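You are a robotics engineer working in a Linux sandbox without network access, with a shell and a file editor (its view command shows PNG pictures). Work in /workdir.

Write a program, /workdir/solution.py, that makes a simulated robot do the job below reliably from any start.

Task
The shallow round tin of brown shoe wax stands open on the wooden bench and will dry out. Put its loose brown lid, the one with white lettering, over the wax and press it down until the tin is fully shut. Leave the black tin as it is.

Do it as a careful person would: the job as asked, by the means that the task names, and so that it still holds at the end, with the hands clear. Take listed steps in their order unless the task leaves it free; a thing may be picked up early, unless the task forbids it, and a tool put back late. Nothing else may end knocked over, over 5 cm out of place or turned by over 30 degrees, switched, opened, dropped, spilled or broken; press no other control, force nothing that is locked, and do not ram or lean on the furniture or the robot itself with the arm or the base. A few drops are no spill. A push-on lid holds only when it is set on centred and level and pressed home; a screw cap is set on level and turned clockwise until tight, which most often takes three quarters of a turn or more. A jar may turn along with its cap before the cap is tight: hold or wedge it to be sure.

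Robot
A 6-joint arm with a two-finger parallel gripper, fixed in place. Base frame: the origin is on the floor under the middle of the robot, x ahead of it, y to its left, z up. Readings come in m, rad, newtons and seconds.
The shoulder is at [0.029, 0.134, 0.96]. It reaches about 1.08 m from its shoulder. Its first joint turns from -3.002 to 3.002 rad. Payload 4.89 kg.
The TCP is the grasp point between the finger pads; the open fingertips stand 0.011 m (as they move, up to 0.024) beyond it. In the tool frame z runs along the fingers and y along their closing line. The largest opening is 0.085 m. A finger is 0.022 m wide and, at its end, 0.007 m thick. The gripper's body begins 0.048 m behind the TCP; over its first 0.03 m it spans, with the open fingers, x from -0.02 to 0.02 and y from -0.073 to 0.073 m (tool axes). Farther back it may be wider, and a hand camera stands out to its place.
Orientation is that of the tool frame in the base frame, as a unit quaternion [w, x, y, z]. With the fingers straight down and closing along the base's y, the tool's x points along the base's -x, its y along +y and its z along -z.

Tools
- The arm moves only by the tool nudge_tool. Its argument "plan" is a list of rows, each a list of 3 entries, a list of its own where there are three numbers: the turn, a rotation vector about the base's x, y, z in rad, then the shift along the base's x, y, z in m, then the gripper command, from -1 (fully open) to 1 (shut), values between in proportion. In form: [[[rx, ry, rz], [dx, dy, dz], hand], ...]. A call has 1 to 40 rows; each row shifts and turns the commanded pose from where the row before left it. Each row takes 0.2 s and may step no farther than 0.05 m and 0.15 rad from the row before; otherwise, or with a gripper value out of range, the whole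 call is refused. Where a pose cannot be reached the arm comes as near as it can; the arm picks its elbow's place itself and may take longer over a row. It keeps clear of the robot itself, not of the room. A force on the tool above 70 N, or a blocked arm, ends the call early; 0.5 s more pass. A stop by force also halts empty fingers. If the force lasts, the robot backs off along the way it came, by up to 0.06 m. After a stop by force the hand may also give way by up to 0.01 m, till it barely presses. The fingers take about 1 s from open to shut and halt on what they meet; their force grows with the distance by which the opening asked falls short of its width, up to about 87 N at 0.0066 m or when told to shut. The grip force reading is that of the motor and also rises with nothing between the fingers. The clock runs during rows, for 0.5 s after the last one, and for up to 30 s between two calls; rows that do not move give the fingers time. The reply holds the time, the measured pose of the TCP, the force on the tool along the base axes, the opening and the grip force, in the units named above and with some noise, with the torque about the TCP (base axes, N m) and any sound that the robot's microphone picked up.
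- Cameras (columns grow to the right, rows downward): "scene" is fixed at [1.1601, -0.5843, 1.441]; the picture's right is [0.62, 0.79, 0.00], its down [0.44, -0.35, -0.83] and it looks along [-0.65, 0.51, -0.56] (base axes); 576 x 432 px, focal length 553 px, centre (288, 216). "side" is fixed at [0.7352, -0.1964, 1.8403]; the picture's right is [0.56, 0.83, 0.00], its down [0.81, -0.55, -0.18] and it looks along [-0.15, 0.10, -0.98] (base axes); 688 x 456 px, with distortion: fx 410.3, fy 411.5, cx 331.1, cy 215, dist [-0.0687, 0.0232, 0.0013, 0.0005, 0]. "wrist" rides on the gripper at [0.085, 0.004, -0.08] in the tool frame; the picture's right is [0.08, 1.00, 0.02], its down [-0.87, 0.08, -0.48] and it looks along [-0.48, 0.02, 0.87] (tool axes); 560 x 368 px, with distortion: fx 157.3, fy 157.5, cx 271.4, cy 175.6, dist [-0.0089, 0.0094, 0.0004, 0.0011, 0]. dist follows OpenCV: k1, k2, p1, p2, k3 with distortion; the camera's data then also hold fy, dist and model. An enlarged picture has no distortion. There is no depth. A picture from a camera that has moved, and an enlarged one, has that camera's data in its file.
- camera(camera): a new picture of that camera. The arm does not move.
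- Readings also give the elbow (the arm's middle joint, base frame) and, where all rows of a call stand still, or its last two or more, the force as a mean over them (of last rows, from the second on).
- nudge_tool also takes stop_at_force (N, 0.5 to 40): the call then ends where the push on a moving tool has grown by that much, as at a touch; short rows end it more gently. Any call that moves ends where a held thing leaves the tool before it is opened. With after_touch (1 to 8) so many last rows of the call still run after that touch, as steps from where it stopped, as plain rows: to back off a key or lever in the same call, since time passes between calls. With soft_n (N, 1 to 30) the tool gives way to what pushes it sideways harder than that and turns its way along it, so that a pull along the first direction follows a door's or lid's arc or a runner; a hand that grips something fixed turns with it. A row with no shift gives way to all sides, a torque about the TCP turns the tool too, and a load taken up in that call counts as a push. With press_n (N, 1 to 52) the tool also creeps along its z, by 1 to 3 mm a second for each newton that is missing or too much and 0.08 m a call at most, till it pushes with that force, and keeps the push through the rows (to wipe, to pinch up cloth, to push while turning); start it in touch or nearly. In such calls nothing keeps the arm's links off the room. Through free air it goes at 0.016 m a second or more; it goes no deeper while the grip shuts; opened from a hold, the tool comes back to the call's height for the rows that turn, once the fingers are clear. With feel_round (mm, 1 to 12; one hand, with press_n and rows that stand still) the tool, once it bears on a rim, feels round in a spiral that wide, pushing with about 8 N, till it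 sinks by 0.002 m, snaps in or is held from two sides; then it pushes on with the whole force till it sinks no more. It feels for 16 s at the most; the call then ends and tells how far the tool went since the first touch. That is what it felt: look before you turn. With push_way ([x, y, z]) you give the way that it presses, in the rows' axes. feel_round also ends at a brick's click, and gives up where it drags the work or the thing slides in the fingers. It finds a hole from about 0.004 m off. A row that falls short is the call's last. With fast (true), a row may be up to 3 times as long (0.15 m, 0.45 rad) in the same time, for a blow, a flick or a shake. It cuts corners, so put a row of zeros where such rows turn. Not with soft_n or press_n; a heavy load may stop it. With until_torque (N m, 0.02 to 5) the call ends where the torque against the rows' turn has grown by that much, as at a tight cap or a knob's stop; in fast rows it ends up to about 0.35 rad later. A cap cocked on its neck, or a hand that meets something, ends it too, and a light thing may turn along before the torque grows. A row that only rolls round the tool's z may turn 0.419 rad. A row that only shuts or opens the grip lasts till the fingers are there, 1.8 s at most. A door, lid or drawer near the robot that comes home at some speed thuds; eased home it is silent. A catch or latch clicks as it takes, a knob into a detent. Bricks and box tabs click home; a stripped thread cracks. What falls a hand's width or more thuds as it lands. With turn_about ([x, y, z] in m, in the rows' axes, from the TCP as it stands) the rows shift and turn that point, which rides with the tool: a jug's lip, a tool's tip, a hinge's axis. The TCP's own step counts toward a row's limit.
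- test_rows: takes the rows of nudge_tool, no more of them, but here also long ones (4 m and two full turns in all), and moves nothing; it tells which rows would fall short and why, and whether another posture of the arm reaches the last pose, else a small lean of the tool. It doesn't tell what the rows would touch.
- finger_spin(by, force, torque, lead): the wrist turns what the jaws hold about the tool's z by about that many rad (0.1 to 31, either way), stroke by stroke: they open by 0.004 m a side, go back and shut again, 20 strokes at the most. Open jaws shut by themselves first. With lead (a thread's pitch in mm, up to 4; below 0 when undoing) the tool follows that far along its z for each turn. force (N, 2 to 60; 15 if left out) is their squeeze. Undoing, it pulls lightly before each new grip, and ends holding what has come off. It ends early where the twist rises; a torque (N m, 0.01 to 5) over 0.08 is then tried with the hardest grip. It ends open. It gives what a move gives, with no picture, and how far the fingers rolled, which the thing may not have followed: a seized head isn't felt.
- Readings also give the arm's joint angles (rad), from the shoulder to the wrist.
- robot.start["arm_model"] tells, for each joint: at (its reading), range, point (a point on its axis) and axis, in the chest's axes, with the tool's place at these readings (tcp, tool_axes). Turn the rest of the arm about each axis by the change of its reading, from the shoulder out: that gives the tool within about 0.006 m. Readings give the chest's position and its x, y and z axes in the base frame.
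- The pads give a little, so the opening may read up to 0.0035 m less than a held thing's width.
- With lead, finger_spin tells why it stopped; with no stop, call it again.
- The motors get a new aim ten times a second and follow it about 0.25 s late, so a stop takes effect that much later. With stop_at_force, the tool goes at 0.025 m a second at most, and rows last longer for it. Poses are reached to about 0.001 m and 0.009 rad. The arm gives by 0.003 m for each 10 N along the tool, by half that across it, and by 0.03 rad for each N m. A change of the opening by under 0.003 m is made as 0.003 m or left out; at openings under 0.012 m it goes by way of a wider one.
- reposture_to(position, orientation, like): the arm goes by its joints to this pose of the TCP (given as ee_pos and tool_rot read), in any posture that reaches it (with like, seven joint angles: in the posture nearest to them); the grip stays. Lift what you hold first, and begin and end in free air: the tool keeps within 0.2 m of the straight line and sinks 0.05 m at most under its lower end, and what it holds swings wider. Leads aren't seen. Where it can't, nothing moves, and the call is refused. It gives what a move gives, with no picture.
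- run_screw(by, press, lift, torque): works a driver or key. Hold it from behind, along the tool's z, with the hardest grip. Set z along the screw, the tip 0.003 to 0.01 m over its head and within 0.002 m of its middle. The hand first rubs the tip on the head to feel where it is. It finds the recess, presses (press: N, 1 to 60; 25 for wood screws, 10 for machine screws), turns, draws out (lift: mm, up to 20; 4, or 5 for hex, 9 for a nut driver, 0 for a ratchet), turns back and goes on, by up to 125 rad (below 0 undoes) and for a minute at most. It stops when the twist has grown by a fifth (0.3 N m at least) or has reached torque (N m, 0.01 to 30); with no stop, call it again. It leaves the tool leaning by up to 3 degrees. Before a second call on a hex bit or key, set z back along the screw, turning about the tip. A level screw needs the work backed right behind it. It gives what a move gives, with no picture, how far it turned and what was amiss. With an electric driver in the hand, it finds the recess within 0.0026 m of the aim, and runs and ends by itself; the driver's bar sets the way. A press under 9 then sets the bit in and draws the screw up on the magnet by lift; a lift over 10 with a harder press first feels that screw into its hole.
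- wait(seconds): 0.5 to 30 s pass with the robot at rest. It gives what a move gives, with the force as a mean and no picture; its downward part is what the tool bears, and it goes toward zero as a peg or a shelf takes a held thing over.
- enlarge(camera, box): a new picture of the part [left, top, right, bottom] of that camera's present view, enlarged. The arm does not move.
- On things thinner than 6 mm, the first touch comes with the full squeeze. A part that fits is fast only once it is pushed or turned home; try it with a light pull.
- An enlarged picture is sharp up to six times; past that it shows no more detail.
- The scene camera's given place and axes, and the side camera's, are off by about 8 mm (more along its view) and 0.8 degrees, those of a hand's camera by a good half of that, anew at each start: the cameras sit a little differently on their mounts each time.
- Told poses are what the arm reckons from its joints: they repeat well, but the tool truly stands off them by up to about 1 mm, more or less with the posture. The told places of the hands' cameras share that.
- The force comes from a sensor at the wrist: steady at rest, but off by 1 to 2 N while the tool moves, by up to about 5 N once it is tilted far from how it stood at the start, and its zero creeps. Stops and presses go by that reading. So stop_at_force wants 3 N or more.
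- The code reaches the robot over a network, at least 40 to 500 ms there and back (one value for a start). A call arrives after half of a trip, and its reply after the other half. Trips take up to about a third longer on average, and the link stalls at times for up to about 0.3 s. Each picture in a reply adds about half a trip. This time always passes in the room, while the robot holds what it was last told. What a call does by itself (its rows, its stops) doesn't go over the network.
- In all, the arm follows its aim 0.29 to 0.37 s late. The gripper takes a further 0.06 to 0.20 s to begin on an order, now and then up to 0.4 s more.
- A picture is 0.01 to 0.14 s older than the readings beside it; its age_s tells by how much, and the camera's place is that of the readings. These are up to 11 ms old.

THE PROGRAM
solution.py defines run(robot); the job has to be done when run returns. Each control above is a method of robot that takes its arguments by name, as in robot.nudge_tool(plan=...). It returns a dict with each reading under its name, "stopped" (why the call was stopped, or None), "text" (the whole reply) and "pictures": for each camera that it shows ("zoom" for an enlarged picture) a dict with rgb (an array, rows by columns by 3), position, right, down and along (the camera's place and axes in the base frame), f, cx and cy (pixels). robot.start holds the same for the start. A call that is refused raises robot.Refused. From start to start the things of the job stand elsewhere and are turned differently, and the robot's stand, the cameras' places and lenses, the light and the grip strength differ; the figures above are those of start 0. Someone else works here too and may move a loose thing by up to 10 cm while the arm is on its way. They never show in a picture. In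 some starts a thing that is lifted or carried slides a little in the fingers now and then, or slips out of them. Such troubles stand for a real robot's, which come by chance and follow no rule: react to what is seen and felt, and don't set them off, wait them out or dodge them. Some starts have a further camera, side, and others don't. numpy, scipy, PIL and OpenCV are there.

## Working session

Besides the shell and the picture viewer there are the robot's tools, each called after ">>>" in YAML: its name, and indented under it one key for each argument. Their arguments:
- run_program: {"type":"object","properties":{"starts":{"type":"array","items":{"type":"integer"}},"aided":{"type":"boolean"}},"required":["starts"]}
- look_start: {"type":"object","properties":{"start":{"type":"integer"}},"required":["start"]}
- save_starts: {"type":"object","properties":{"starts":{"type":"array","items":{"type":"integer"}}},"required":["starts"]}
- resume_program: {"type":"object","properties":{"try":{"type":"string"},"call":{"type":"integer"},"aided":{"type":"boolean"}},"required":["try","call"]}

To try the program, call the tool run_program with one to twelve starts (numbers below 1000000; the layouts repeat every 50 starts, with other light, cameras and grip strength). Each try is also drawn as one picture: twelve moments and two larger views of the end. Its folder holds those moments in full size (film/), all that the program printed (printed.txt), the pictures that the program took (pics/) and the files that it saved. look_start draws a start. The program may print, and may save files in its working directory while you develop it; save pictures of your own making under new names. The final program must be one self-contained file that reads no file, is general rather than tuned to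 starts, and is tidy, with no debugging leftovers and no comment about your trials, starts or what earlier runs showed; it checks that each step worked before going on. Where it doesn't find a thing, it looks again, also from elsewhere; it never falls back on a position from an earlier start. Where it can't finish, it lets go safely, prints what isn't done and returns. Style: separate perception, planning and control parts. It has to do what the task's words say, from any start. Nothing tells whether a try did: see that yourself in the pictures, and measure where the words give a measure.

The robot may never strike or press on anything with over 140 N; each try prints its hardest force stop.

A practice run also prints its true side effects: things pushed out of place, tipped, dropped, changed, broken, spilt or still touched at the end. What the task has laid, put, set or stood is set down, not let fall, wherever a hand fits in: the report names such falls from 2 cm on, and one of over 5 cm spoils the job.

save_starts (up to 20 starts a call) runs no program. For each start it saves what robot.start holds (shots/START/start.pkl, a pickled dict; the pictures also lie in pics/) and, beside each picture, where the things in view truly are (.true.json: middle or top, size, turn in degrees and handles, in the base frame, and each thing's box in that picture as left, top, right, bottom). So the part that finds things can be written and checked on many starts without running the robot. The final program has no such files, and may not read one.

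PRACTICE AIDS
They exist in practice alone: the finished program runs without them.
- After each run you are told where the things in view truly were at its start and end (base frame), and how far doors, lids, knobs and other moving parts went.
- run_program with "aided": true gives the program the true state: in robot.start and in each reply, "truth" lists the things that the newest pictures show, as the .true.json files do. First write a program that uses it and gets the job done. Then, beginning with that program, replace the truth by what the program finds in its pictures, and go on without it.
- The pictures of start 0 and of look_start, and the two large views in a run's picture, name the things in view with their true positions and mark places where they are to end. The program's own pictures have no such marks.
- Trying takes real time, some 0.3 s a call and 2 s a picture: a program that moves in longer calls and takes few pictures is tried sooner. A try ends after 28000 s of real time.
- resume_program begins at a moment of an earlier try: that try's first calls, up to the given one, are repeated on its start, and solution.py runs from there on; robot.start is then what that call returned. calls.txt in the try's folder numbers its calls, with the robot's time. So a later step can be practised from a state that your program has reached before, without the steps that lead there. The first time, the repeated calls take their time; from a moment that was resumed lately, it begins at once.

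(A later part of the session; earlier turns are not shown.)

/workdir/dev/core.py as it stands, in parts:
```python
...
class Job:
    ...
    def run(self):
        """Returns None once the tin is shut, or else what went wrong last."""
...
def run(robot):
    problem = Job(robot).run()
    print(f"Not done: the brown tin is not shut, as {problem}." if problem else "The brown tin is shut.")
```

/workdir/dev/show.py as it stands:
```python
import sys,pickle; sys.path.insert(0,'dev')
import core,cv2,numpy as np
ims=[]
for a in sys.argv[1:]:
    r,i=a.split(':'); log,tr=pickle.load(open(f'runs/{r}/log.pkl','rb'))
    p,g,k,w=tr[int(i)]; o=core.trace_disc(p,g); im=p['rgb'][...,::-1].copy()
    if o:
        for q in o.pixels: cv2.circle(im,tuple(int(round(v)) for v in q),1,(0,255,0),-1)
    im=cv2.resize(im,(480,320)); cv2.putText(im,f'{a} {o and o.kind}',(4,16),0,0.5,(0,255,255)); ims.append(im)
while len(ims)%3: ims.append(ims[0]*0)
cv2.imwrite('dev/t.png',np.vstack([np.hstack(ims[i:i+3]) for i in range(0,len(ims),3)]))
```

```bash
cd /workdir && cp dev/core.py solution.py; for d in $(ls -d runs/* | tail -4); do echo == $d; grep -E '^\*|^!!|HEARD' $d/trace.txt | cut -c1-130; done
```

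```text
== runs/017_start0
* CAL (-5.1 -2.2 -1.2 -5.2 2.1 0.7) r 34.92 misfit 0.10
* LOOK (-42.7 -181.4 -7.4) tilt 0.00 tin (829.3 -194.7 891.9)
* GRASP lean 0.0 spin 0.00
* TEST stale 0.075
!! SETBACK  the lid does not lie centred and level on the tin
* LOOK (-16.4 -67.9 1.1) tilt 0.23 tin (828.6 -195.0 891.7)
* LOOK (-17.4 -73.8 -7.1) tilt 0.00 tin (828.7 -195.0 891.6)
* GRASP lean 0.0 spin 0.98
* TEST stale 0.06
!! SETBACK  the lid does not lie centred and level on the tin
* LOOK (1.9 -47.4 12.0) tilt 0.20 tin (829.1 -195.7 891.7)
* LOOK (2.1 -76.2 -7.4) tilt 0.00 tin (829.0 -196.6 891.6)
* GRASP lean 0.0 spin 1.26
* TEST stale 0.048
!! SETBACK  the lid does not lie centred and level on the tin
* LOOK (-0.1 4.0 6.2) tilt 0.22 tin (815.9 -241.8 892.3)
* LOOK (-17.1 -73.5 -7.7) tilt 0.00 tin (828.8 -196.9 892.0)
* GRASP lean 0.0 spin 1.40
* TEST stale 0.033
!! SETBACK press_home the lid did not snap home
* LOOK (0.4 -0.0 8.4) tilt 0.00 tin (821.2 -229.1 892.4)
* GRASP lean 0.0 spin 1.40
* TEST stale 0.02
!! SETBACK press_home the lid did not snap home
* LOOK (1.0 -0.8 8.1) tilt 0.00 tin (829.7 -216.2 892.3)
* GRASP lean 0.0 spin 0.14
  m 369.5 press_home (826.7 -195.2 924.7) F [-7.5, 3.2, 39.8] o 0.0 76.7 el 1.04 40  HEARD snap
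== runs/017_start28
* CAL (-2.9 -2.7 -4.4 -5.1 -2.4 0.7) r 34.89 misfit 0.15
* LOOK (-137.5 -28.6 -7.5) tilt 0.00 tin (849.1 -561.1 886.7)
* GRASP lean 20.0 spin 0.00
* TEST stale 0.075
!! SETBACK  the lid does not lie centred and level on the tin
* LOOK (-74.2 -14.9 -0.4) tilt 0.21 tin (849.8 -561.4 887.1)
* LOOK (-74.5 -14.4 -7.3) tilt 0.00 tin (849.7 -560.9 886.7)
* GRASP lean 20.0 spin 0.14
* TEST stale 0.06
!! SETBACK  the lid does not lie centred and level on the tin
* LOOK (-1.3 -1.1 2.0) tilt 0.26 tin (796.9 -589.4 887.0)
* LOOK (-68.3 -32.3 -7.8) tilt 0.00 tin (849.2 -561.2 886.9)
* GRASP lean 20.0 spin 0.56
* TEST stale 0.048
!! SETBACK locate/search the brown lid is not to be seen
!! SETBACK look/locate/search the brown lid is not to be seen
!! SETBACK look/locate the brown lid cannot be measured
!! SETBACK look/locate the brown lid cannot be measured
!! SETBACK look/locate/search the brown lid is not to be seen
!! SETBACK look/locate/search the brown lid is not to be seen
* LOOK (-50.3 -5.3 5.7) tilt 0.33 tin (851.7 -562.9 885.6)
* LOOK (-75.4 -8.9 -7.7) tilt 0.00 tin (850.3 -561.1 886.6)
* GRASP lean 20.0 spin 0.98
* TEST stale 0.033
!! SETBACK press_home the lid did not snap home
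* LOOK (0.5 -0.3 8.7) tilt 0.00 tin (818.2 -564.9 887.0)
* GRASP lean 15.0 spin 0.14
!! SETBACK carry_to_tin the tin is out of reach with this grasp
* LOOK (-32.9 -5.0 8.7) tilt 0.00 tin (851.0 -560.6 887.1)
* GRASP lean 20.0 spin 0.56
* TEST stale 0.02
!! SETBACK press_home the lid did not snap home
* LOOK (0.2 -0.5 8.7) tilt 0.00 tin (832.8 -568.6 886.9)
* GRASP lean 17.5 spin 0.00
  m 621.1 press_home (850.2 -560.2 921.1) F [-2.1, 2.3, 25.7] o 0.0 83.0 el 0.546 25  HEARD snap
== runs/017_start33
* CAL (3.2 -1.3 11.7 7.1 2.8 6.6) r 35.03 misfit 0.11
* LOOK (-143.7 -126.2 -7.0) tilt 0.00 tin (1037.4 -318.8 891.3)
* GRASP lean 37.5 spin 0.00
* TEST stale 0.075
!! SETBACK set_on the lid did not come to rest on the tin
* LOOK (-143.7 -125.8 -7.2) tilt 0.00 tin (1038.2 -318.5 891.5)
* GRASP lean 37.5 spin 0.00
* TEST stale 0.06
!! SETBACK  the lid does not lie centred and level on the tin
* LOOK (1.5 2.7 2.7) tilt 0.29 tin (1007.1 -369.0 892.1)
* LOOK (-37.9 -65.2 -7.3) tilt 0.00 tin (1038.3 -318.0 891.2)
* GRASP lean 45.0 spin 0.56
* TEST stale 0.048
!! SETBACK  the lid does not lie centred and level on the tin
* LOOK (0.9 0.2 5.9) tilt 0.36 tin (1003.2 -349.4 891.9)
* LOOK (-57.8 -50.0 -7.0) tilt 0.00 tin (1038.4 -318.5 891.1)
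* GRASP lean 37.5 spin 0.56
* TEST stale 0.033
!! SETBACK press_home the lid did not snap home
* LOOK (-0.2 -1.3 8.7) tilt 0.00 tin (1013.7 -339.3 891.7)
* GRASP lean 32.5 spin 0.14
!! SETBACK carry_to_tin the tin is out of reach with this grasp
* LOOK (-25.3 -22.9 9.0) tilt 0.00 tin (1038.8 -317.3 891.6)
* GRASP lean 37.5 spin 0.28
* TEST stale 0.02
!! SETBACK press_home the lid did not snap home
* LOOK (-0.6 -1.3 8.6) tilt 0.00 tin (1028.5 -334.6 892.0)
* GRASP lean 35.0 spin 0.00
  m 406.4 press_home (1031.1 -317.5 926.2) F [-1.3, 0.7, 25.8] o 0.0 76.9 el 0.518 25  HEARD snap
== runs/017_start44
* CAL (1.5 3.4 2.9 0.5 0.8 2.5) r 34.89 misfit 0.13
* LOOK (-130.7 -3.5 -7.7) tilt 0.00 tin (984.7 -303.5 895.0)
* GRASP lean 22.5 spin 0.00
* TEST stale 0.075
!! SETBACK set_on the lid did not come to rest on the tin
* LOOK (-121.4 -3.0 -7.4) tilt 0.00 tin (975.7 -304.2 894.9)
* GRASP lean 20.0 spin 0.00
* TEST stale 0.06
!! SETBACK  the lid does not lie centred and level on the tin
* LOOK (-56.2 -18.9 2.5) tilt 0.28 tin (975.7 -304.3 895.1)
* LOOK (-72.5 -22.4 -7.4) tilt 0.00 tin (975.3 -303.8 894.8)
* GRASP lean 20.0 spin 0.00
* TEST stale 0.048
!! SETBACK  the lid does not lie centred and level on the tin
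* LOOK (-6.3 -0.7 3.5) tilt 0.31 tin (928.0 -303.6 895.2)
* LOOK (-75.9 1.7 -7.7) tilt 0.00 tin (974.9 -304.1 895.0)
* GRASP lean 20.0 spin 0.56
* TEST stale 0.033
!! SETBACK press_home the lid did not snap home
* LOOK (-10.1 -1.9 3.8) tilt 0.31 tin (942.0 -303.1 895.0)
* LOOK (-75.4 -0.6 -7.6) tilt 0.00 tin (984.4 -303.0 894.9)
* GRASP lean 22.5 spin 0.56
* TEST stale 0.02
!! SETBACK press_home the lid did not snap home
* LOOK (-0.5 -0.7 8.4) tilt 0.00 tin (965.4 -308.7 895.2)
* GRASP lean 17.5 spin 0.00
!! SETBACK carry_to_tin the tin is out of reach with this grasp
* LOOK (-19.0 -6.4 8.5) tilt 0.00 tin (984.4 -302.6 895.3)
* GRASP lean 22.5 spin 0.42
  m 448.1 press_home (983.8 -303.1 929.8) F [-0.7, 0.2, 25.1] o 0.0 17.9 el 0.492 25  HEARD snap
```

```bash
cd /workdir && cat > /tmp/v.py <<'E'
import sys,pickle
for r in ('017_start28','017_start0','017_start33','017_start44'):
    log,tr=pickle.load(open(f'runs/{r}/log.pkl','rb'))
    print(r,[(i,w.replace('look/','')) for i,(p,g,k,w) in enumerate(tr) if k is None and w.endswith('locate')])
E
python3 /tmp/v.py; python3 - <<'E'
import pickle,subprocess
log,tr=pickle.load(open('runs/017_start28/log.pkl','rb'))
I=[i for i,(p,g,k,w) in enumerate(tr) if k is None and w.endswith('locate')]
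subprocess.run(['python3','dev/show.py']+[f'017_start28:{i}' for i in (I[:5]+[I[0]+1,I[0]+2])]+['009_start3:41','006_start12:36'])
E
```

```text
017_start28 [(22, 'locate'), (25, 'locate'), (53, 'locate'), (68, 'locate'), (70, 'locate'), (87, 'locate'), (89, 'locate'), (91, 'locate'), (93, 'locate'), (95, 'locate'), (97, 'locate'), (98, 'locate'), (114, 'locate'), (151, 'locate')]
017_start0 []
017_start33 [(21, 'locate'), (57, 'locate'), (79, 'locate')]
017_start44 [(45, 'locate'), (61, 'locate'), (83, 'locate')]
```

View /workdir/dev/t.png

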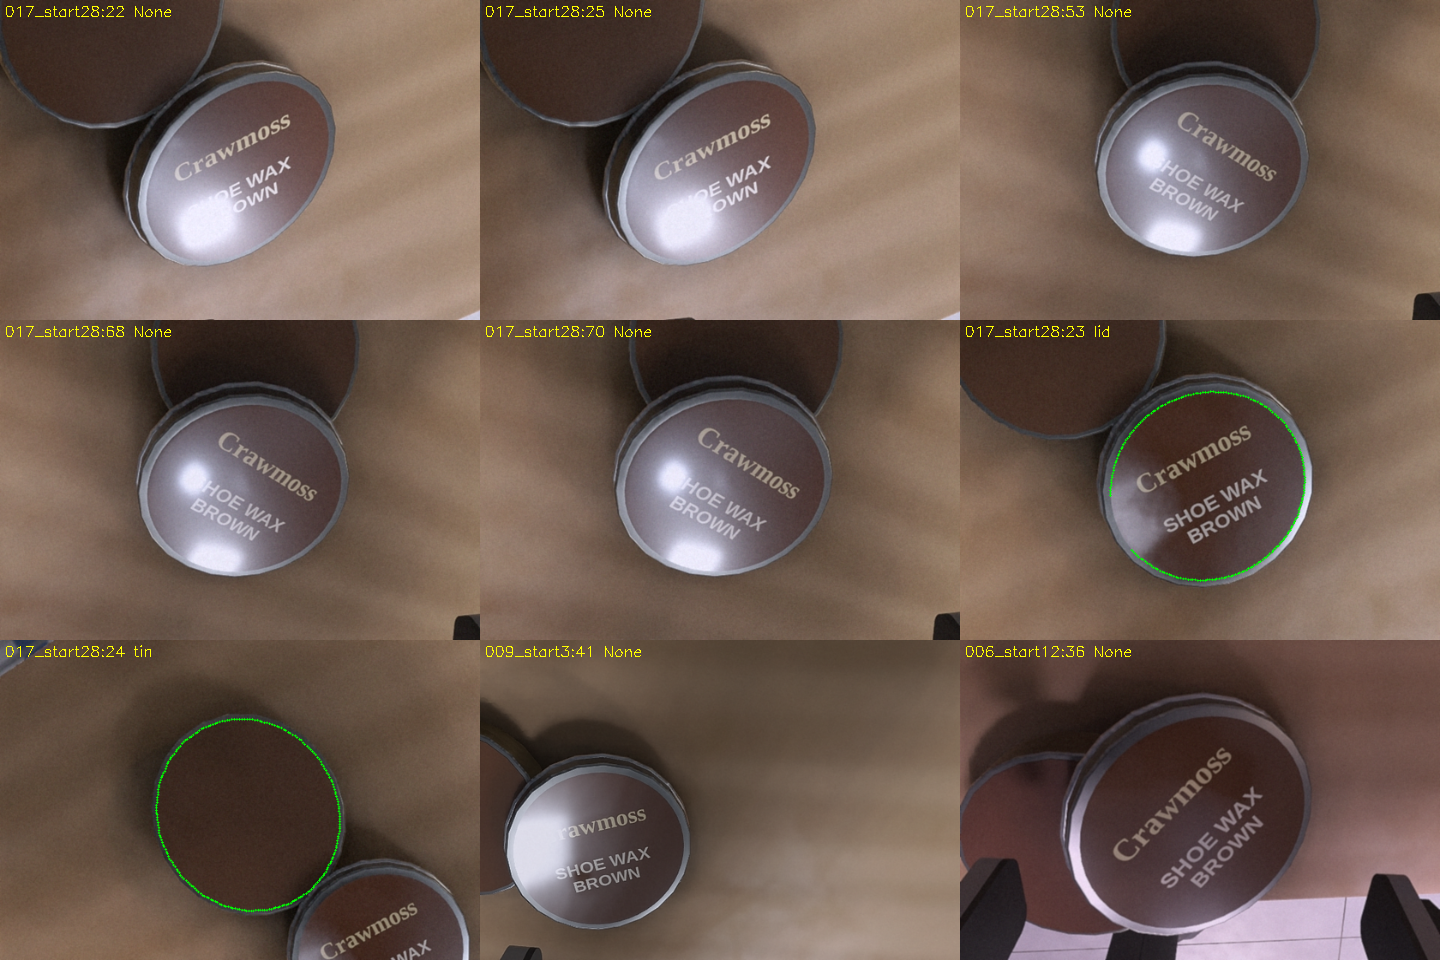

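```bash
cd /workdir && sed -n 1,450p dev/core.py
```

```text
"""Shut the open tin of brown shoe wax with its loose brown lid.

The wax and the lid's label are both brown discs within a ring of bare metal, and only the label has
lettering. The fixed cameras tell roughly where they are; the hand camera, calibrated on the lid,
measures them. The lid is taken by its rim, measured again in the hand, set on centred and level, and
pressed home with the shut fingers.
"""
from dataclasses import dataclass, replace

import cv2
import numpy as np
from scipy import ndimage
from scipy.optimize import least_squares
from scipy.spatial.transform import Rotation

UP = np.array([0.0, 0.0, 1.0])
LID, TIN = "lid", "tin"

# Nominal sizes of the things (m).
DISC_RADIUS = 0.035
LID_WIDTH = 0.077
LID_HEIGHT = 0.008
TIN_HEIGHT = 0.016
USUAL_BENCH_HEIGHT = 0.9  # only the plane in which the search begins

CENTRED = 0.002  # m between the middles of lid and tin
LEVEL = 0.09  # rad

# The gripper (m); the tips' lengths count from the TCP.
FULL_OPENING = 0.085
FINGER_HALF_WIDTH = 0.011
TIP_OPEN, TIP_ON_LID, TIP_SHUT = 0.011, 0.0142, 0.024


class Setback(Exception):
    """A step did not work; the job goes on from a new look."""


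def apart(a, b):
    """Horizontal distance between two points."""
    return float(np.hypot(a[0] - b[0], a[1] - b[1]))


def course(a, b):
    """The angle from the base's x of the horizontal way from a to b."""
    return float(np.arctan2(b[1] - a[1], b[0] - a[0]))


def rms(values):
    return float(np.sqrt(np.mean(np.square(values))))


def direction(angle):
    """Horizontal unit vector(s) at the given angle(s) from the base's x."""
    return np.stack([np.cos(angle), np.sin(angle), np.zeros_like(angle)], -1)


# ---------------------------------------------------------------------------------------------------
# Perception
# ---------------------------------------------------------------------------------------------------

BLACK_LEVEL = 15  # added to colours before their logarithm is taken, against grain in the dark
WHITE = np.log(255 + BLACK_LEVEL)


class View:
    """A picture with its camera. `error` corrects the told pose: a shift and a turn in camera axes."""

    def __init__(self, picture, error=(0.0,) * 6):
        told = Rotation.from_matrix(np.column_stack([picture[k] for k in ("right", "down", "along")]))
        self.origin = np.asarray(picture["position"]) + told.apply(error[:3])
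        self.axes = (told * Rotation.from_rotvec(error[3:])).as_matrix()
        self.focal = np.array([picture["f"], picture.get("fy", picture["f"])])
        self.middle = np.array([picture["cx"], picture["cy"]])
        self.dist = picture.get("dist", (0.0,) * 5)
        self.rgb = picture["rgb"]
        self.size = np.array(self.rgb.shape[1::-1])

    def project(self, points):
        """Pixels of base-frame points; those beyond the lens's field come out far off the picture."""
        local = (points - self.origin) @ self.axes
        depth = np.maximum(local[..., 2], 1e-3)
        x, y = local[..., 0] / depth, local[..., 1] / depth
        r2 = x * x + y * y
        k1, k2, p1, p2, k3 = self.dist
        gain = 1 + r2 * (k1 + r2 * (k2 + r2 * k3))
        bent = np.stack([x * gain + 2 * p1 * x * y + p2 * (r2 + 2 * x * x),
                         y * gain + 2 * p2 * x * y + p1 * (r2 + 2 * y * y)], -1)
        beyond = (r2 > 6) | (1 + r2 * (3 * k1 + 5 * k2 * r2) < 0.2)
        return np.where(beyond[..., None], -1e4, bent * self.focal + self.middle)

    def shows(self, pixels):
        return np.all((pixels >= 1) & (pixels <= self.size - 2), -1)

    def sample(self, points):
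        """Log colours at a 2-D array of points, and which of the points are in the picture."""
        pixels = self.project(points).astype(np.float32)
        colours = cv2.remap(self.rgb.astype(np.float32), pixels, None, cv2.INTER_LINEAR,
                            borderMode=cv2.BORDER_REPLICATE)
        return np.log(colours + BLACK_LEVEL), self.shows(pixels)

    def box_round(self, place, radius):
        """The box for enlarging a level circle, or None if too little of it is in view."""
        pixels = self.project(place + radius * direction(np.linspace(0, 2 * np.pi, 72)))
        shown = self.shows(pixels)
        if shown.mean() < 0.5:
            return None
        return [int(v) for v in (*pixels[shown].min(0), *np.ceil(pixels[shown].max(0)))]

    def circle_misfit(self, pixels, centre, radius, normal=UP):
        """How far the rays through undistorted pixels pass outside a circle, in mm at nominal size."""
        rays = np.column_stack([(pixels - self.middle) / self.focal, np.ones(len(pixels))]) @ self.axes.T
        hits = self.origin + rays * ((centre - self.origin) @ normal / (rays @ normal))[:, None]
        return (np.linalg.norm(hits - centre, axis=1) / radius - 1) * DISC_RADIUS * 1000


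@dataclass
class Outline:
    """The edge of a brown disc in an enlarged picture."""
    kind: str
    picture: dict
    pixels: np.ndarray
    near: np.ndarray


@dataclass
class Disc:
    """The top face of the lid or of the wax, in the base frame."""
    kind: str
    centre: np.ndarray
    normal: np.ndarray

    @property
    def tilt(self):
        return float(np.arccos(min(1.0, self.normal[2])))


def covers(lid, tin, within):
    """Whether the lid lies level on the tin, centred to within that distance."""
    gap = lid.centre[2] - LID_HEIGHT - tin.centre[2]
    return lid.tilt < LEVEL and -0.002 < gap < 0.004 and apart(lid.centre, tin.centre) < within


def level_grid(middle, half, step):
    ticks = np.arange(-half, half, step)
    return middle + np.stack(np.meshgrid(ticks, ticks, [0.0]), -1)[:, :, 0]


def slope(image):
    """The gradient per pixel, as complex numbers."""
    smooth = cv2.GaussianBlur(image, (0, 0), 0.8)
    return cv2.Scharr(smooth, -1, 1, 0, scale=1 / 32) + 1j * cv2.Scharr(smooth, -1, 0, 1, scale=1 / 32)


def ring_mean(field, radius, order):
    """Mean of a complex field on a ring round each pixel, turned back by `order` times the angle."""
    ticks = np.arange(-int(radius) - 4, int(radius) + 5)
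    offset = ticks[None] + 1j * ticks[:, None]
    ring = np.exp(-0.5 * ((abs(offset) - radius) / 0.85) ** 2)
    ring /= ring.sum()
    angle = order * np.angle(offset)
    return sum(cv2.filter2D(part.astype(np.float32), -1, ring * wave, borderType=cv2.BORDER_CONSTANT)
               for part, wave in ((field.real, np.cos(angle)), (field.imag, np.sin(angle))))


def redness(tone):
    return tone[..., 0] - (tone[..., 1] + tone[..., 2]) / 2


def find_rounds(view, middle, half):
    """Places of round things of a tin's size in the level plane through `middle`, clearest first."""
    step = 0.002
    grid = level_grid(middle, half, step)
    tone, seen = view.sample(grid)
    grey = tone.mean(-1, keepdims=True)
    edges = (slope(grey + 2.5 * (tone - grey)) ** 2).sum(-1)
    edges *= ndimage.binary_erosion(seen, iterations=2) / (abs(edges) + 0.06 ** 2)
    score = np.max([ring_mean(edges, radius / step, 2) for radius in np.arange(0.031, 0.044, step)], 0)
    score /= np.maximum(ring_mean(seen.astype(complex), DISC_RADIUS / step, 0), 0.6)
    peaks = (score == ndimage.maximum_filter(score, 31)) & (score > 0.66)
    return list(grid[peaks][np.argsort(-score[peaks])])


def follow_edge(view, centre, radius):
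    """Points where brown gives way to metal near a level circle, and their share of the full round."""
    angle = np.linspace(0, 2 * np.pi, 720, endpoint=False)
    spokes = direction(angle)
    shapes = np.column_stack([np.ones_like(angle), spokes[:, :2], direction(2 * angle)[:, :2]])
    damping = np.diag([0.1, 0.1, 0.1, 3.0, 3.0])
    oval = np.full(len(angle), radius)
    for band in (0.004, 0.003, 0.002, 0.0015):
        across = np.arange(-band - 0.001, band + 0.001, 0.00005)
        tone, seen = view.sample(centre + (oval[:, None] + across)[..., None] * spokes[:, None])
        red = ndimage.gaussian_filter1d(redness(tone), 3, axis=0, mode="wrap")
        fall = -ndimage.gaussian_filter1d(red, 5, axis=1, order=1) * (abs(across) <= band)
        found = oval + across[fall.argmax(1)]
        clear = seen.all(1) & (fall.max(1) > 0.003)
        for tolerance in (band, 0.001, 0.0006, 0.0004, 0.0003):
            weighted = shapes.T * (clear / (1 + ((found - oval) / tolerance) ** 4))
            oval = oval + shapes @ np.linalg.solve(weighted @ shapes + damping, weighted @ (found - oval))
    good = clear & (abs(found - oval) < 0.0004)
    return (centre + found[:, None] * spokes)[good][::3], good.mean()


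def is_lettered(tone, face):
    """Whether the face bears thin light strokes, measured by how far they rise from their ground to white."""
    light = cv2.GaussianBlur(tone[..., 1], (0, 0), 0.7)
    ground = cv2.morphologyEx(light, cv2.MORPH_OPEN, np.ones((9, 9)))
    strokes = (light - ground) / (WHITE + 0.15 - ground)
    return np.percentile(strokes[face], 95) > 0.13


def trace_disc(picture, guess):
    """The outline of the brown disc near `guess`, or None if there is none."""
    view = View(picture)
    step = 0.0006
    grid = level_grid(guess, 0.075, step)
    tone, seen = view.sample(grid)
    fall = -slope(redness(tone))
    fall *= seen / (abs(fall) + 0.02)
    radii = np.arange(0.028, 0.043, step)
    scores = np.array([ring_mean(fall, radius / step, 1) for radius in radii])
    size, row, column = np.unravel_index(scores.argmax(), scores.shape)
    centre, radius = grid[row, column], radii[size]
    edge, share = follow_edge(view, centre, radius)
    face = seen & (np.linalg.norm(grid - centre, axis=-1) < 0.75 * radius)
    if share < 0.5 or not face.any():
        return None
    sides, _ = view.sample(centre + (edge - centre) * np.array([0.965, 1.025])[:, None, None])
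    inside, outside = redness(sides)
    # Glare may pale the face; where the edge is plain all round, its inner side tells the colour.
    colour = np.percentile(inside, 75) if scores.max() > 0.45 else np.median(redness(tone)[face])
    if colour < 0.12 or np.median(inside - outside) < 0.1:
        return None
    return Outline(LID if is_lettered(tone, face) else TIN, picture, view.project(edge), centre)


def fit_disc(outline, error, radius):
    """The disc of known radius that gives this outline, or None. It counts as level if a level one fits."""
    view = View(outline.picture, error)

    def misfit(x):
        return np.r_[view.circle_misfit(outline.pixels, x[:3], radius, np.r_[x[3:], 1.0]), x[3:] / 0.3]

    level = least_squares(lambda x: view.circle_misfit(outline.pixels, x, radius), outline.near, x_scale=0.001)
    if rms(level.fun) < (0.2 if outline.kind == LID else 0.6):
        return Disc(outline.kind, level.x, UP)
    tilted = min((least_squares(misfit, np.r_[level.x, tilt], x_scale=[0.001] * 3 + [0.02] * 2)
                  for tilt in ((0, 0), (0.3, 0), (-0.3, 0), (0, 0.3), (0, -0.3))), key=lambda fit: fit.cost)
    if outline.kind == TIN or rms(tilted.fun[:-2]) > 0.35:
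        return None
    normal = np.r_[tilted.x[3:], 1.0]
    return Disc(LID, tilted.x[:3], normal / np.linalg.norm(normal))


def fit_camera_error(outlines):
    """The hand camera's pose error and the radius that best fit views of one level disc, and the misfit."""
    def misfits(x):
        return [View(o.picture, x[:6]).circle_misfit(o.pixels, x[7:], x[6]) for o in outlines]

    def with_priors(x):
        return np.r_[np.concatenate(misfits(x)) / 1.5, x[:3] / 0.004, x[3:6] / 0.007, (x[6] - DISC_RADIUS) / 0.0005]

    fit = least_squares(with_priors, np.r_[np.zeros(6), DISC_RADIUS, outlines[0].near], x_scale=0.001)
    return fit.x[:6], fit.x[6], max(rms(m) for m in misfits(fit.x))


class Eyes:
    """Takes pictures and remembers where the things were last seen in this run."""

    def __init__(self, robot, arm):
        self.robot, self.arm = robot, arm
        self.pictures = robot.start["pictures"]
        self.fixed = [name for name in ("scene", "side") if name in self.pictures]
        wrist, to_tool = self.pictures["wrist"], arm.rotation.inv()
        self.mount_axes = {k: to_tool.apply(wrist[k]) for k in ("right", "down", "along")}
        self.mount_place = to_tool.apply(wrist["position"] - arm.position)
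        self.error = np.zeros(6)
        self.radius = DISC_RADIUS
        self.calibrated = False
        self.level = USUAL_BENCH_HEIGHT
        self.seen = {}
        self.rounds = []

    @property
    def others(self):
        """Places of the round things nearby that are neither the lid nor the brown tin."""
        return [p for p in self.rounds if all(apart(p, disc.centre) > 0.025 for disc in self.seen.values())]

    def view(self, camera):
        """A camera's present geometry, without a new picture."""
        if camera != "wrist":
            return View(self.pictures[camera])
        pose = {k: self.arm.rotation.apply(axis) for k, axis in self.mount_axes.items()}
        pose["position"] = self.arm.position + self.arm.rotation.apply(self.mount_place)
        return View({**self.pictures["wrist"], **pose}, self.error)

    def outline(self, place, camera="wrist"):
        box = self.view(camera).box_round(place, 0.056)
        if box is None:
            return None
        return trace_disc(self.robot.enlarge(camera=camera, box=box)["pictures"]["zoom"], place)

    def examine(self, place, camera="wrist"):
        """The lid or the wax as it is now seen near `place`, or None."""
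        outline = self.outline(place, camera)
        if outline is None:
            return None
        disc = fit_disc(outline, self.error if camera == "wrist" else np.zeros(6), self.radius)
        if disc is None or abs(disc.centre[2] - self.level) > 0.07:
            return None
        self.seen[disc.kind] = disc
        return disc

    def measure(self, kind, place):
        disc = self.examine(place)
        return disc if disc and disc.kind == kind else None

    def survey(self, camera):
        """Looks at the round things within reach: the discs by kind, and the places of the others."""
        picture = self.robot.camera(camera=camera)["pictures"][camera]
        if camera == "wrist":
            places = find_rounds(View(picture, self.error), np.r_[self.arm.position[:2], self.level], 0.4)
        else:
            places = find_rounds(View(picture), np.array([0.35, 0.0, self.level]), 1.0)
        discs, others = {}, []
        for place in [p for p in places if 0.4 < np.hypot(*p[:2]) < 1.2][:5]:
            disc = self.examine(place, camera)
            if disc:
                discs[disc.kind] = disc
            else:
                others.append(place)
            if len(discs) == 2 and others:
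                break
        if camera == "wrist":
            self.rounds = others
        return discs, others

    def look_round_for(self, kind):
        """Tries one camera after another until the thing is seen, without moving the arm."""
        for camera in ("wrist", *self.fixed):
            if kind in self.survey(camera)[0]:
                return

    def calibrate(self, outlines):
        """Corrects the hand camera from views of the lid lying on the bench."""
        error, radius, misfit = fit_camera_error(outlines)
        if misfit > 0.6 or np.linalg.norm(error[:3]) > 0.02:
            raise Setback("the views of the lid do not agree")
        self.error, self.radius, self.calibrated = error, radius, True
        lid = fit_disc(outlines[-1], error, radius)
        if lid:
            self.seen[LID] = lid
            self.level = lid.centre[2] - LID_HEIGHT + TIN_HEIGHT


# ---------------------------------------------------------------------------------------------------
# Planning
# ---------------------------------------------------------------------------------------------------

LEANS = np.radians(np.arange(0, 51, 2.5))
SPINS = np.arange(0.0, 5.65, 0.14)  # turns of the hand that the wrist allows
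FINGER_ROOM = 0.052  # wanted from a finger's outer corners to the middle of a neighbouring tin

# Places in the tool frame at which things are viewed. Only a slanting view tells which way a disc tilts.
CLOSE_VIEW = (0.015, 0.0, 0.08)
SLANTING_VIEW = (0.015, 0.095, 0.08)
SEARCH_VIEW = (0.01, 0.0, 0.13)

# Calibration views: the hand's spin, its least lean, and the lid's place in the tool frame.
CALIBRATION_VIEWS = (
    (2.9, 0.0, (0.01, 0.0, 0.11)),
    (1.45, 0.0, (0.02, 0.04, 0.10)),
    (0.0, 0.0, (0.02, -0.07, 0.13)),
    (0.0, 0.0, (0.035, 0.06, 0.07)),
    (0.0, 0.6, (0.015, 0.0, 0.07)),
)


@dataclass(frozen=True)
class Pose:
    """A pose of the tool with its fingers downward.

    `heading` is the direction of the camera's side of the hand, not wrapped, so that moves stay within
    the wrist's range. `lean` is a horizontal vector: where the fingers lean, and by how many rad.
    """
    position: np.ndarray
    heading: float
    lean: np.ndarray

    @property
    def rotation(self):
        upright = Rotation.from_euler("xz", [np.pi, self.heading])
        return Rotation.from_rotvec(np.cross(self.lean, UP)) * upright

    def shifted(self, shift):
        return replace(self, position=self.position + shift)

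    def placing(self, tool_point, target):
        """This orientation, with a point of the tool frame at `target`."""
        return replace(self, position=target - self.rotation.apply(tool_point))


def rim_point(lean):
    """The tool point that belongs at the middle of the lid's underside when the lid is taken.

    A leaning hand reaches lowest with the near corners of its pads, so the grip moves toward them.
    """
    from_corner = min(FINGER_HALF_WIDTH, 0.0015 / max(np.sin(lean), 1e-6))
    down = np.array([-np.sin(lean), 0.0, np.cos(lean)])
    return [from_corner - FINGER_HALF_WIDTH, 0.0, TIP_ON_LID] + down * (from_corner * np.sin(lean) + 0.001)


class Planner:
    """Chooses reachable poses. The camera is kept on the far side, clear of the bench when the hand leans."""

    def __init__(self, start):
        model = start["arm_model"]
        base, shoulder, _, elbow, wrist, swivel, flange = np.array(model["point"])
        axes = np.array(model["axis"])
        self.base = base + start["chest position"]
        self.span = sum(np.linalg.norm(np.cross(link, axes[1])) for link in (elbow - shoulder, wrist - elbow))
        self.side_offset = (swivel - base) @ axes[1]
        self.wrist_length = abs((flange - swivel) @ axes[5])
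        self.hand_length = abs((model["tcp"] - swivel) @ axes[6])
        self.spin = 0.0

    def change_side(self):
        """Makes later views and grasps come from another side."""
        self.spin = (self.spin + 0.8) % 2.0

    def reaches(self, pose, margin=0.012):
        """Whether the elbow is still bent at this pose."""
        along = pose.rotation.apply(UP)
        wrist = pose.position - self.hand_length * along - self.base
        swing = np.arctan2(wrist[1], wrist[0]) - np.arcsin(min(1.0, self.side_offset / np.hypot(*wrist[:2])))
        sideways = direction(swing + np.pi / 2)
        outward = np.cross(along, sideways)
        wrist = wrist - self.wrist_length * outward / np.linalg.norm(outward) - self.side_offset * sideways
        return np.linalg.norm(wrist) < self.span - margin

    def first_reachable(self, poses):
        for margin in (0.012, 0.003):
            for pose in poses:
                if self.reaches(pose, margin):
                    return pose
        raise Setback("the place is out of the arm's reach")

    def hand_at(self, place, lean, spin=0.0):
        """The hand at `place`, leaning about its closing line, which so stays level."""
```

```bash
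cd /workdir && sed -n 450,900p dev/core.py
```

```text
        """The hand at `place`, leaning about its closing line, which so stays level."""
        heading = course(self.base, place) + 0.2 + spin
        return Pose(place, heading, lean * direction(heading))

    def viewing(self, place, spin=0.0, least_lean=0.0, tool_point=CLOSE_VIEW):
        """A pose from which the hand camera sees `place` past the fingers."""
        poses = []
        for lean in LEANS[LEANS >= least_lean]:
            outward = self.hand_at(place, lean)
            pose = replace(outward, heading=outward.heading + spin + self.spin).placing(tool_point, place)
            poses.append(pose.shifted(UP * max(0.0, place[2] + 0.055 - pose.position[2])))
        return self.first_reachable(poses)

    def lookouts(self, level):
        """Poses drawn back from the bench, from which the hand camera looks out over it."""
        places = [np.r_[self.base[:2], level + 0.25] + 0.52 * direction(b) for b in (-0.7, -0.1, 0.5)]
        return [self.hand_at(place, 0.75) for place in places]

    @staticmethod
    def room(pose, neighbours):
        """How much of the wanted room the open fingers have."""
        corners = pose.position + pose.rotation.apply(
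            [[x, y, 0.0] for x in (-FINGER_HALF_WIDTH, FINGER_HALF_WIDTH) for y in (-0.051, 0.051)])
        return min([FINGER_ROOM] + [apart(c, n) for c in corners for n in neighbours])

    def holding(self, place, lean, neighbours, heading, margin=0.003):
        """A pose round a lid standing at `place`, with room for the fingers and near `heading`, or None."""
        poses = [self.hand_at(place, lean, spin).placing(rim_point(lean), place) for spin in SPINS]
        return max((pose for pose in poses if self.reaches(pose.shifted(0.03 * UP), margin)), default=None,
                   key=lambda pose: self.room(pose, neighbours) - 0.0005 * abs(pose.heading - heading))

    def grasp(self, lid, tin, others):
        """The most upright grasp of the lid with which it can also be set level on the tin."""
        underside = lid.centre - LID_HEIGHT * UP
        neighbours = others if lid.centre[2] > tin.centre[2] else [tin.centre, *others]
        heading = course(self.base, underside) + self.spin
        for margin, room in ((0.012, 0.049), (0.004, 0.041)):
            for lean in LEANS:
                take = self.holding(underside, lean, neighbours, heading, margin)
                put = take and self.holding(tin.centre, lean, others, take.heading, margin)
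                if put and min(self.room(take, neighbours), self.room(put, others)) >= room:
                    return take
        raise Setback("no grasp of the lid is within reach and leaves the fingers room")

    @staticmethod
    def beside(place, toward, heading, least_angle):
        """A spot next to the tin from which a hand holding the lid sees the wax: not right beyond it."""
        angle = (course(place, toward) - heading + np.pi) % (2 * np.pi) - np.pi
        return place + 0.105 * direction(heading + np.copysign(max(abs(angle), least_angle), angle))

    def fingertips(self, *places):
        """Poses of one orientation with the lowest part of the shut fingertips at each of the places."""
        farthest = max(places, key=lambda p: apart(p, self.base))
        pose = self.first_reachable(
            [self.hand_at(farthest, lean).placing([-0.01 if lean else 0.0, 0.0, TIP_SHUT], farthest + 0.02 * UP)
             for lean in LEANS if lean == 0 or lean > 0.15])
        return [pose.shifted(place - farthest - 0.02 * UP) for place in places]


# ---------------------------------------------------------------------------------------------------
# Control
# ---------------------------------------------------------------------------------------------------

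ROUNDS = 15
MOST_ROWS = 40
CARRY_HEIGHT = 0.03  # of the lid's underside over the bench: just above a shut tin
SQUEEZE = 0.01  # by which the opening asked falls short of the lid's width
TOUCH_FORCE = 4.5
STILL = (np.zeros(3), np.zeros(3))


class Arm:
    """Moves the tool and keeps its latest readings."""

    def __init__(self, robot):
        self.robot = robot
        self.reading = robot.start
        self.hand = -1.0
        self.snapped = False
        camera_side = self.rotation.apply([1.0, 0.0, 0.0])
        self.aim = Pose(self.position, np.arctan2(camera_side[1], camera_side[0]) % (2 * np.pi), np.zeros(3))

    @property
    def position(self):
        return np.array(self.reading["ee_pos"])

    @property
    def rotation(self):
        w, x, y, z = self.reading["tool_rot"]
        return Rotation.from_quat([x, y, z, w])

    @property
    def pose(self):
        return replace(self.aim, position=self.position)

    def send(self, steps, **options):
        """Runs (turn, shift) steps; tells why they were stopped, or None."""
        plan = [[[float(v) for v in turn], [float(v) for v in shift], self.hand] for turn, shift in steps]
        for first in range(0, len(plan), MOST_ROWS):
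            self.reading = self.robot.nudge_tool(plan=plan[first:first + MOST_ROWS], **options)
            self.snapped |= "snap" in str(self.reading.get("heard", ""))
            if self.reading["stopped"]:
                break
        return self.reading["stopped"]

    def stand(self, rows, **options):
        return self.send([STILL] * rows, **options)

    def travel(self, goal, step=0.04, **options):
        """Goes straight to a pose; tells why it was stopped, or None."""
        start = self.pose
        shift, spin, lean = goal.position - start.position, goal.heading - start.heading, goal.lean - start.lean
        count = 1 + int(max(np.linalg.norm(shift) / step, (abs(spin) + np.linalg.norm(lean)) / 0.11))
        turns = [Pose(start.position, start.heading + spin * t, start.lean + lean * t).rotation
                 for t in np.linspace(0, 1, count + 1)]
        lag = (turns[0].inv() * self.rotation).as_rotvec()
        turns = [turn * Rotation.from_rotvec(lag * (1 - i / count)) for i, turn in enumerate(turns)]
        steps = [((b * a.inv()).as_rotvec(), shift / count) for a, b in zip(turns, turns[1:])]
        stopped = self.send(steps + [STILL], **options)
        done = 1.0
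        if stopped:
            done = np.argmin([(turn.inv() * self.rotation).magnitude() for turn in turns]) / count
        self.aim = Pose(self.position, start.heading + spin * done, start.lean + lean * done)
        return stopped

    def move(self, goal, step=0.04, within=0.003):
        """Goes to a pose through free air, and makes up for what it falls short."""
        for _ in range(3):
            stopped = self.travel(goal, step)
            if stopped:
                raise Setback(f"a move was cut short ({stopped})")
            if np.linalg.norm(goal.position - self.position) < within:
                return
        if np.linalg.norm(goal.position - self.position) > 0.004:
            raise Setback("the arm does not get to its aim")

    def rise_to(self, height, step=0.04):
        if self.position[2] < height - 0.003:
            self.move(self.pose.shifted(UP * (height - self.position[2])), step)

    def feel_down(self, goal):
        """Goes slowly down to a pose; tells whether it touched something on the way."""
        return self.travel(goal, 0.003, stop_at_force=TOUCH_FORCE) is not None

    def set_opening(self, opening):
        self.hand = float(np.clip(1 - 2 * opening / FULL_OPENING, -1, 1))
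        self.stand(2)


class Job:
    """Looks at how things stand, does the step that is due and checks it, until the tin is shut."""

    def __init__(self, robot):
        self.refused = robot.Refused
        self.arm = Arm(robot)
        self.eyes = Eyes(robot, self.arm)
        self.planner = Planner(robot.start)
        self.lay_at = None  # where the lid last lay on the bench
        self.taken_at = None  # the pose of the grasp while the fingers are closed on the lid
        self.in_hand = None  # the middle of the held lid's top, in the tool frame

    def run(self):
        """Returns None once the tin is shut, or else what went wrong last."""
        problem = "the lid does not stay centred on the tin"
        for _ in range(ROUNDS):
            try:
                if self.advance():
                    return None
            except (Setback, ValueError, self.refused) as setback:
                if str(setback) == problem:
                    self.planner.change_side()
                problem = str(setback)
                self.let_go()
        return problem

    def advance(self):
        """Does the next part of the job; tells whether the tin is shut."""
        if not self.eyes.calibrated:
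            self.calibrate()
        lid, tin = self.look()
        if lid.tilt > LEVEL:
            self.push_flat(lid)
            return False
        if not (self.arm.snapped and covers(lid, tin, 2 * CENTRED)):
            self.pick_up(lid, tin)
            tin = self.carry_to_tin()
            self.set_on(tin)
            lid = self.locate(LID)
            if not covers(lid, tin, CENTRED):
                raise Setback("the lid does not lie centred and level on the tin")
        self.press_home(lid, tin)
        return True

    # Looking

    def go_over(self, pose):
        """Goes to a pose above the things without sweeping across the bench."""
        self.arm.rise_to(min(pose.position[2], self.eyes.level + 0.05))
        self.arm.move(pose)

    def vantages(self, kind, spin):
        """Poses from which the hand camera may find the thing, the likeliest first."""
        def over(place, lean=0.0):
            place = np.r_[place[:2], self.eyes.level]
            try:
                yield self.planner.viewing(place, spin, lean, SEARCH_VIEW)
            except Setback:
                return

        if kind in self.eyes.seen:
            yield from over(self.eyes.seen[kind].centre)
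        for lookout in self.planner.lookouts(self.eyes.level):
            unknown = []
            for camera in self.eyes.fixed:
                discs, others = self.eyes.survey(camera)
                unknown += [p for p in others[:2] if all(apart(p, q) > 0.06 for q in unknown)]
                if kind in discs:
                    yield from over(discs[kind].centre)
                    yield from over(discs[kind].centre, 0.5)
            for place in unknown:
                yield from over(place)
            yield lookout

    def search(self, kind, spin=0.0):
        for pose in self.vantages(kind, spin):
            self.go_over(pose)
            discs, _ = self.eyes.survey("wrist")
            if kind in discs:
                return discs[kind]
        raise Setback(f"the brown {kind} is not to be seen")

    def locate(self, kind, tool_point=CLOSE_VIEW):
        """Measures a thing from close by, and searches for it if it is not where it was last seen."""
        disc = self.eyes.seen.get(kind)
        for least_lean in (0.0, 0.0, 0.5):
            place = (disc or self.search(kind)).centre
            self.go_over(self.planner.viewing(place, 0.0, least_lean, tool_point))
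            disc = self.eyes.measure(kind, place)
            if disc:
                return disc
        raise Setback(f"the brown {kind} cannot be measured")

    def look(self):
        """The lid and the tin as they are now; a tin that is hidden under the lid is taken as last seen."""
        lid = self.locate(LID)
        raised = lid.centre[2] > self.eyes.level - 0.004
        if raised or lid.tilt > LEVEL:
            lid = self.locate(LID, SLANTING_VIEW)
        else:
            self.lay_at = lid.centre
        discs, _ = self.eyes.survey("wrist")
        if TIN in discs:
            return lid, discs[TIN]
        if raised:
            if TIN not in self.eyes.seen or apart(self.eyes.seen[TIN].centre, lid.centre) > LID_WIDTH:
                self.eyes.seen[TIN] = Disc(TIN, np.r_[lid.centre[:2], self.eyes.level], UP)
            return lid, self.eyes.seen[TIN]
        tin = self.locate(TIN)
        return self.locate(LID), tin

    def calibrate(self):
        """Views the lid from several sides to learn how the hand camera truly sits."""
        place = self.search(LID, spin=CALIBRATION_VIEWS[0][0]).centre
        outlines = []
        for spin, lean, tool_point in CALIBRATION_VIEWS:
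            for more in (0.0, 0.25):
                self.go_over(self.planner.viewing(place, spin + 2 * more, lean + more, tool_point))
                outline = self.eyes.outline(place)
                if outline and outline.kind == LID:
                    outlines.append(outline)
                    break
            else:
                raise Setback("the lid was lost from view")
        self.eyes.calibrate(outlines)
        self.lay_at = place

    # Handling the lid

    @property
    def lid_width(self):
        return LID_WIDTH * self.eyes.radius / DISC_RADIUS

    def grips_lid(self):
        reading = self.arm.reading
        return abs(reading["opening"] - self.lid_width) < 0.004 and reading["grip_force"] > 5

    def held_lid(self):
        """Measures the lid in the fingers."""
        place = self.arm.position + self.arm.rotation.apply(self.in_hand)
        lid = self.eyes.measure(LID, place) if self.grips_lid() else None
        if lid is None or np.linalg.norm(lid.centre - place) > 0.02:
            raise Setback("the lid is not in the fingers")
        self.in_hand = self.arm.rotation.inv().apply(lid.centre - self.arm.position)
        return lid

    def push_flat(self, lid):
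        """Pushes a lid that leans on a tin downhill by its raised edge, till it lies on the bench."""
        arm = self.arm
        middle = np.r_[lid.centre[:2], self.eyes.level + 0.003]
        downhill = direction(course(UP, lid.normal))
        begin, end = self.planner.fingertips(middle - (LID_WIDTH / 2 + 0.025) * downhill, middle)
        arm.set_opening(0.0)
        self.go_over(begin.shifted(0.04 * UP))
        if arm.feel_down(begin):
            higher = (arm.position[2] - begin.position[2] + 0.003) * UP
            arm.move(begin.shifted(higher))
            end = end.shifted(higher)
        if arm.travel(end, 0.004, stop_at_force=2 * TOUCH_FORCE):
            raise Setback("the leaning lid cannot be pushed flat")
        arm.move(end.shifted(0.025 * UP))
        arm.set_opening(FULL_OPENING)

    def pick_up(self, lid, tin):
        """Takes the lid by its rim and lifts it just clear of the tins."""
        arm = self.arm
        grasp = self.planner.grasp(lid, tin, self.eyes.others)
        self.go_over(grasp.shifted(CARRY_HEIGHT * UP))
        again = self.eyes.measure(LID, lid.centre)
        if again is None or np.linalg.norm(again.centre - lid.centre) > 0.004:
            raise Setback("the lid is not seen where it lay")
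        grasp, lid = grasp.shifted(again.centre - lid.centre), again
        arm.move(grasp.shifted((LID_HEIGHT + 0.002) * UP), 0.02, within=0.0015)
        if lid.centre[2] < tin.centre[2]:
            grasp = self.grasp_by_touch(grasp)
        elif arm.feel_down(grasp):
            raise Setback("the fingers met something beside the lid")
        self.taken_at = grasp
        arm.set_opening(self.lid_width - SQUEEZE)
        if not self.grips_lid():
            raise Setback("the fingers missed the lid")
        self.in_hand = arm.rotation.inv().apply(lid.centre - arm.position)
        arm.snapped = False
        underside = lid.centre[2] - LID_HEIGHT - (tin.centre[2] - TIN_HEIGHT)
        arm.move(grasp.shifted(max(CARRY_HEIGHT - underside, 0.008) * UP), 0.012)
        self.held_lid()

    def grasp_by_touch(self, grasp):
        """Touches the bench round the lid, and backs off by what the fingertips advance in closing."""
        gap = (TIP_ON_LID - TIP_OPEN) * np.cos(np.linalg.norm(grasp.lean)) + 0.001
        touched = self.arm.feel_down(grasp.shifted(-(gap + 0.006) * UP))
        miss = self.arm.position[2] + gap - grasp.position[2]
        if not touched or abs(miss) > 0.0045:
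            raise Setback("the fingers did not come down on the bench round the lid")
        grasp = grasp.shifted(miss * UP)
        self.arm.move(grasp, within=0.0015)
        return grasp

    def carry_to_tin(self):
        """Brings the lid next to the tin and measures the tin from there."""
        lean = np.linalg.norm(self.taken_at.lean)
        for least_angle in (1.4, 1.4, 1.7, 2.0):
            height, place = self.eyes.seen[LID].centre[2], self.eyes.seen[TIN].centre
            place = np.r_[place[:2], self.eyes.level]
            pose = self.planner.holding(place, lean, self.eyes.others, self.arm.pose.heading)
            if pose is None:
                raise Setback("the tin is out of reach with this grasp")
            spot = self.planner.beside(place, self.lay_at, pose.heading, least_angle)
            self.arm.move(pose.placing(self.in_hand, np.r_[spot[:2], height]), 0.03)
            tin = self.eyes.measure(TIN, place)
            if tin is None:
                self.eyes.look_round_for(TIN)
            self.held_lid()
            if tin and apart(tin.centre, place) < 0.01:
                return tin
        raise Setback("the tin is not where it was")

    def over_tin(self, lid, tin, gap):
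        """The pose that holds the lid level and centred, `gap` above the wax."""
        if lid.tilt > 0.3:
            raise Setback("the lid has swung in the fingers")
        pose = replace(self.arm.pose, lean=self.arm.pose.lean + lid.normal * [1, 1, 0])
        return self.planner.first_reachable([pose.placing(self.in_hand, tin.centre + (LID_HEIGHT + gap) * UP)])

    def set_on(self, tin):
        """Lowers the lid till it rests on the tin, and lets go of it there."""
        arm = self.arm
        arm.move(self.over_tin(self.eyes.seen[LID], tin, CARRY_HEIGHT - TIN_HEIGHT), 0.03)
        lid = self.held_lid()
        for allowed in (0.001, 0.0012, 0.0015):
            pose = self.over_tin(lid, tin, 0.004)
            arm.move(pose, 0.01, within=0.0015)
            touched = arm.feel_down(pose.shifted(-0.009 * UP))
            lid = self.held_lid()
            if not touched or abs(lid.centre[2] - LID_HEIGHT - tin.centre[2]) > 0.004:
                raise Setback("the lid did not come to rest on the tin")
            if arm.snapped or apart(lid.centre, tin.centre) < allowed:
                self.release()
                return
        raise Setback("the lid cannot be centred on the tin")

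    def release(self):
        self.arm.set_opening(FULL_OPENING)
        self.taken_at = None

    def press_home(self, lid, tin):
        """Presses on the lid's middle, harder until it snaps, and checks that it has gone down."""
        arm = self.arm
        above, = self.planner.fingertips(lid.centre + 0.008 * UP)
        arm.set_opening(0.0)
        arm.move(above, 0.02, within=0.0015)
        if not arm.feel_down(above.shifted(-0.014 * UP)):
            raise Setback("the fingers did not meet the lid")
        for force in (25, 40, 52):
            arm.stand(9, press_n=force, push_way=[0, 0, -1])
            if arm.snapped:
                break
        else:
            arm.send([(np.zeros(3), -0.001 * UP)] * 4)  # a little beyond what press_n can give
        self.ease_off()
        arm.move(above.shifted(0.01 * UP))
        arm.set_opening(FULL_OPENING)
        shut = self.locate(LID)
        sunk = lid.centre[2] - shut.centre[2] > 0.0006
        if not (covers(shut, tin, 2 * CENTRED) and (arm.snapped or sunk)):
            raise Setback("the lid did not snap home")

    def ease_off(self):
        """Takes a push back, straight up, until the tool comes free."""
        height = self.arm.position[2]
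        for _ in range(6):
            self.arm.send([(np.zeros(3), 0.008 * UP)] * 2)
            if self.arm.position[2] > height + 0.003:
                return

    def let_go(self):
        """Sets the lid back down if it is held, opens the fingers and lifts them clear."""
        arm = self.arm
        if self.taken_at and self.grips_lid():
            arm.travel(self.taken_at.shifted(max(0.0, arm.position[2] - self.taken_at.position[2]) * UP), 0.03)
            if self.grips_lid():
                arm.feel_down(self.taken_at.shifted(-0.02 * UP))
        self.release()
        arm.travel(arm.pose.shifted(max(0.0, self.eyes.level + 0.05 - arm.position[2]) * UP))


def run(robot):
    problem = Job(robot).run()
    print(f"Not done: the brown tin is not shut, as {problem}." if problem else "The brown tin is shut.")
```

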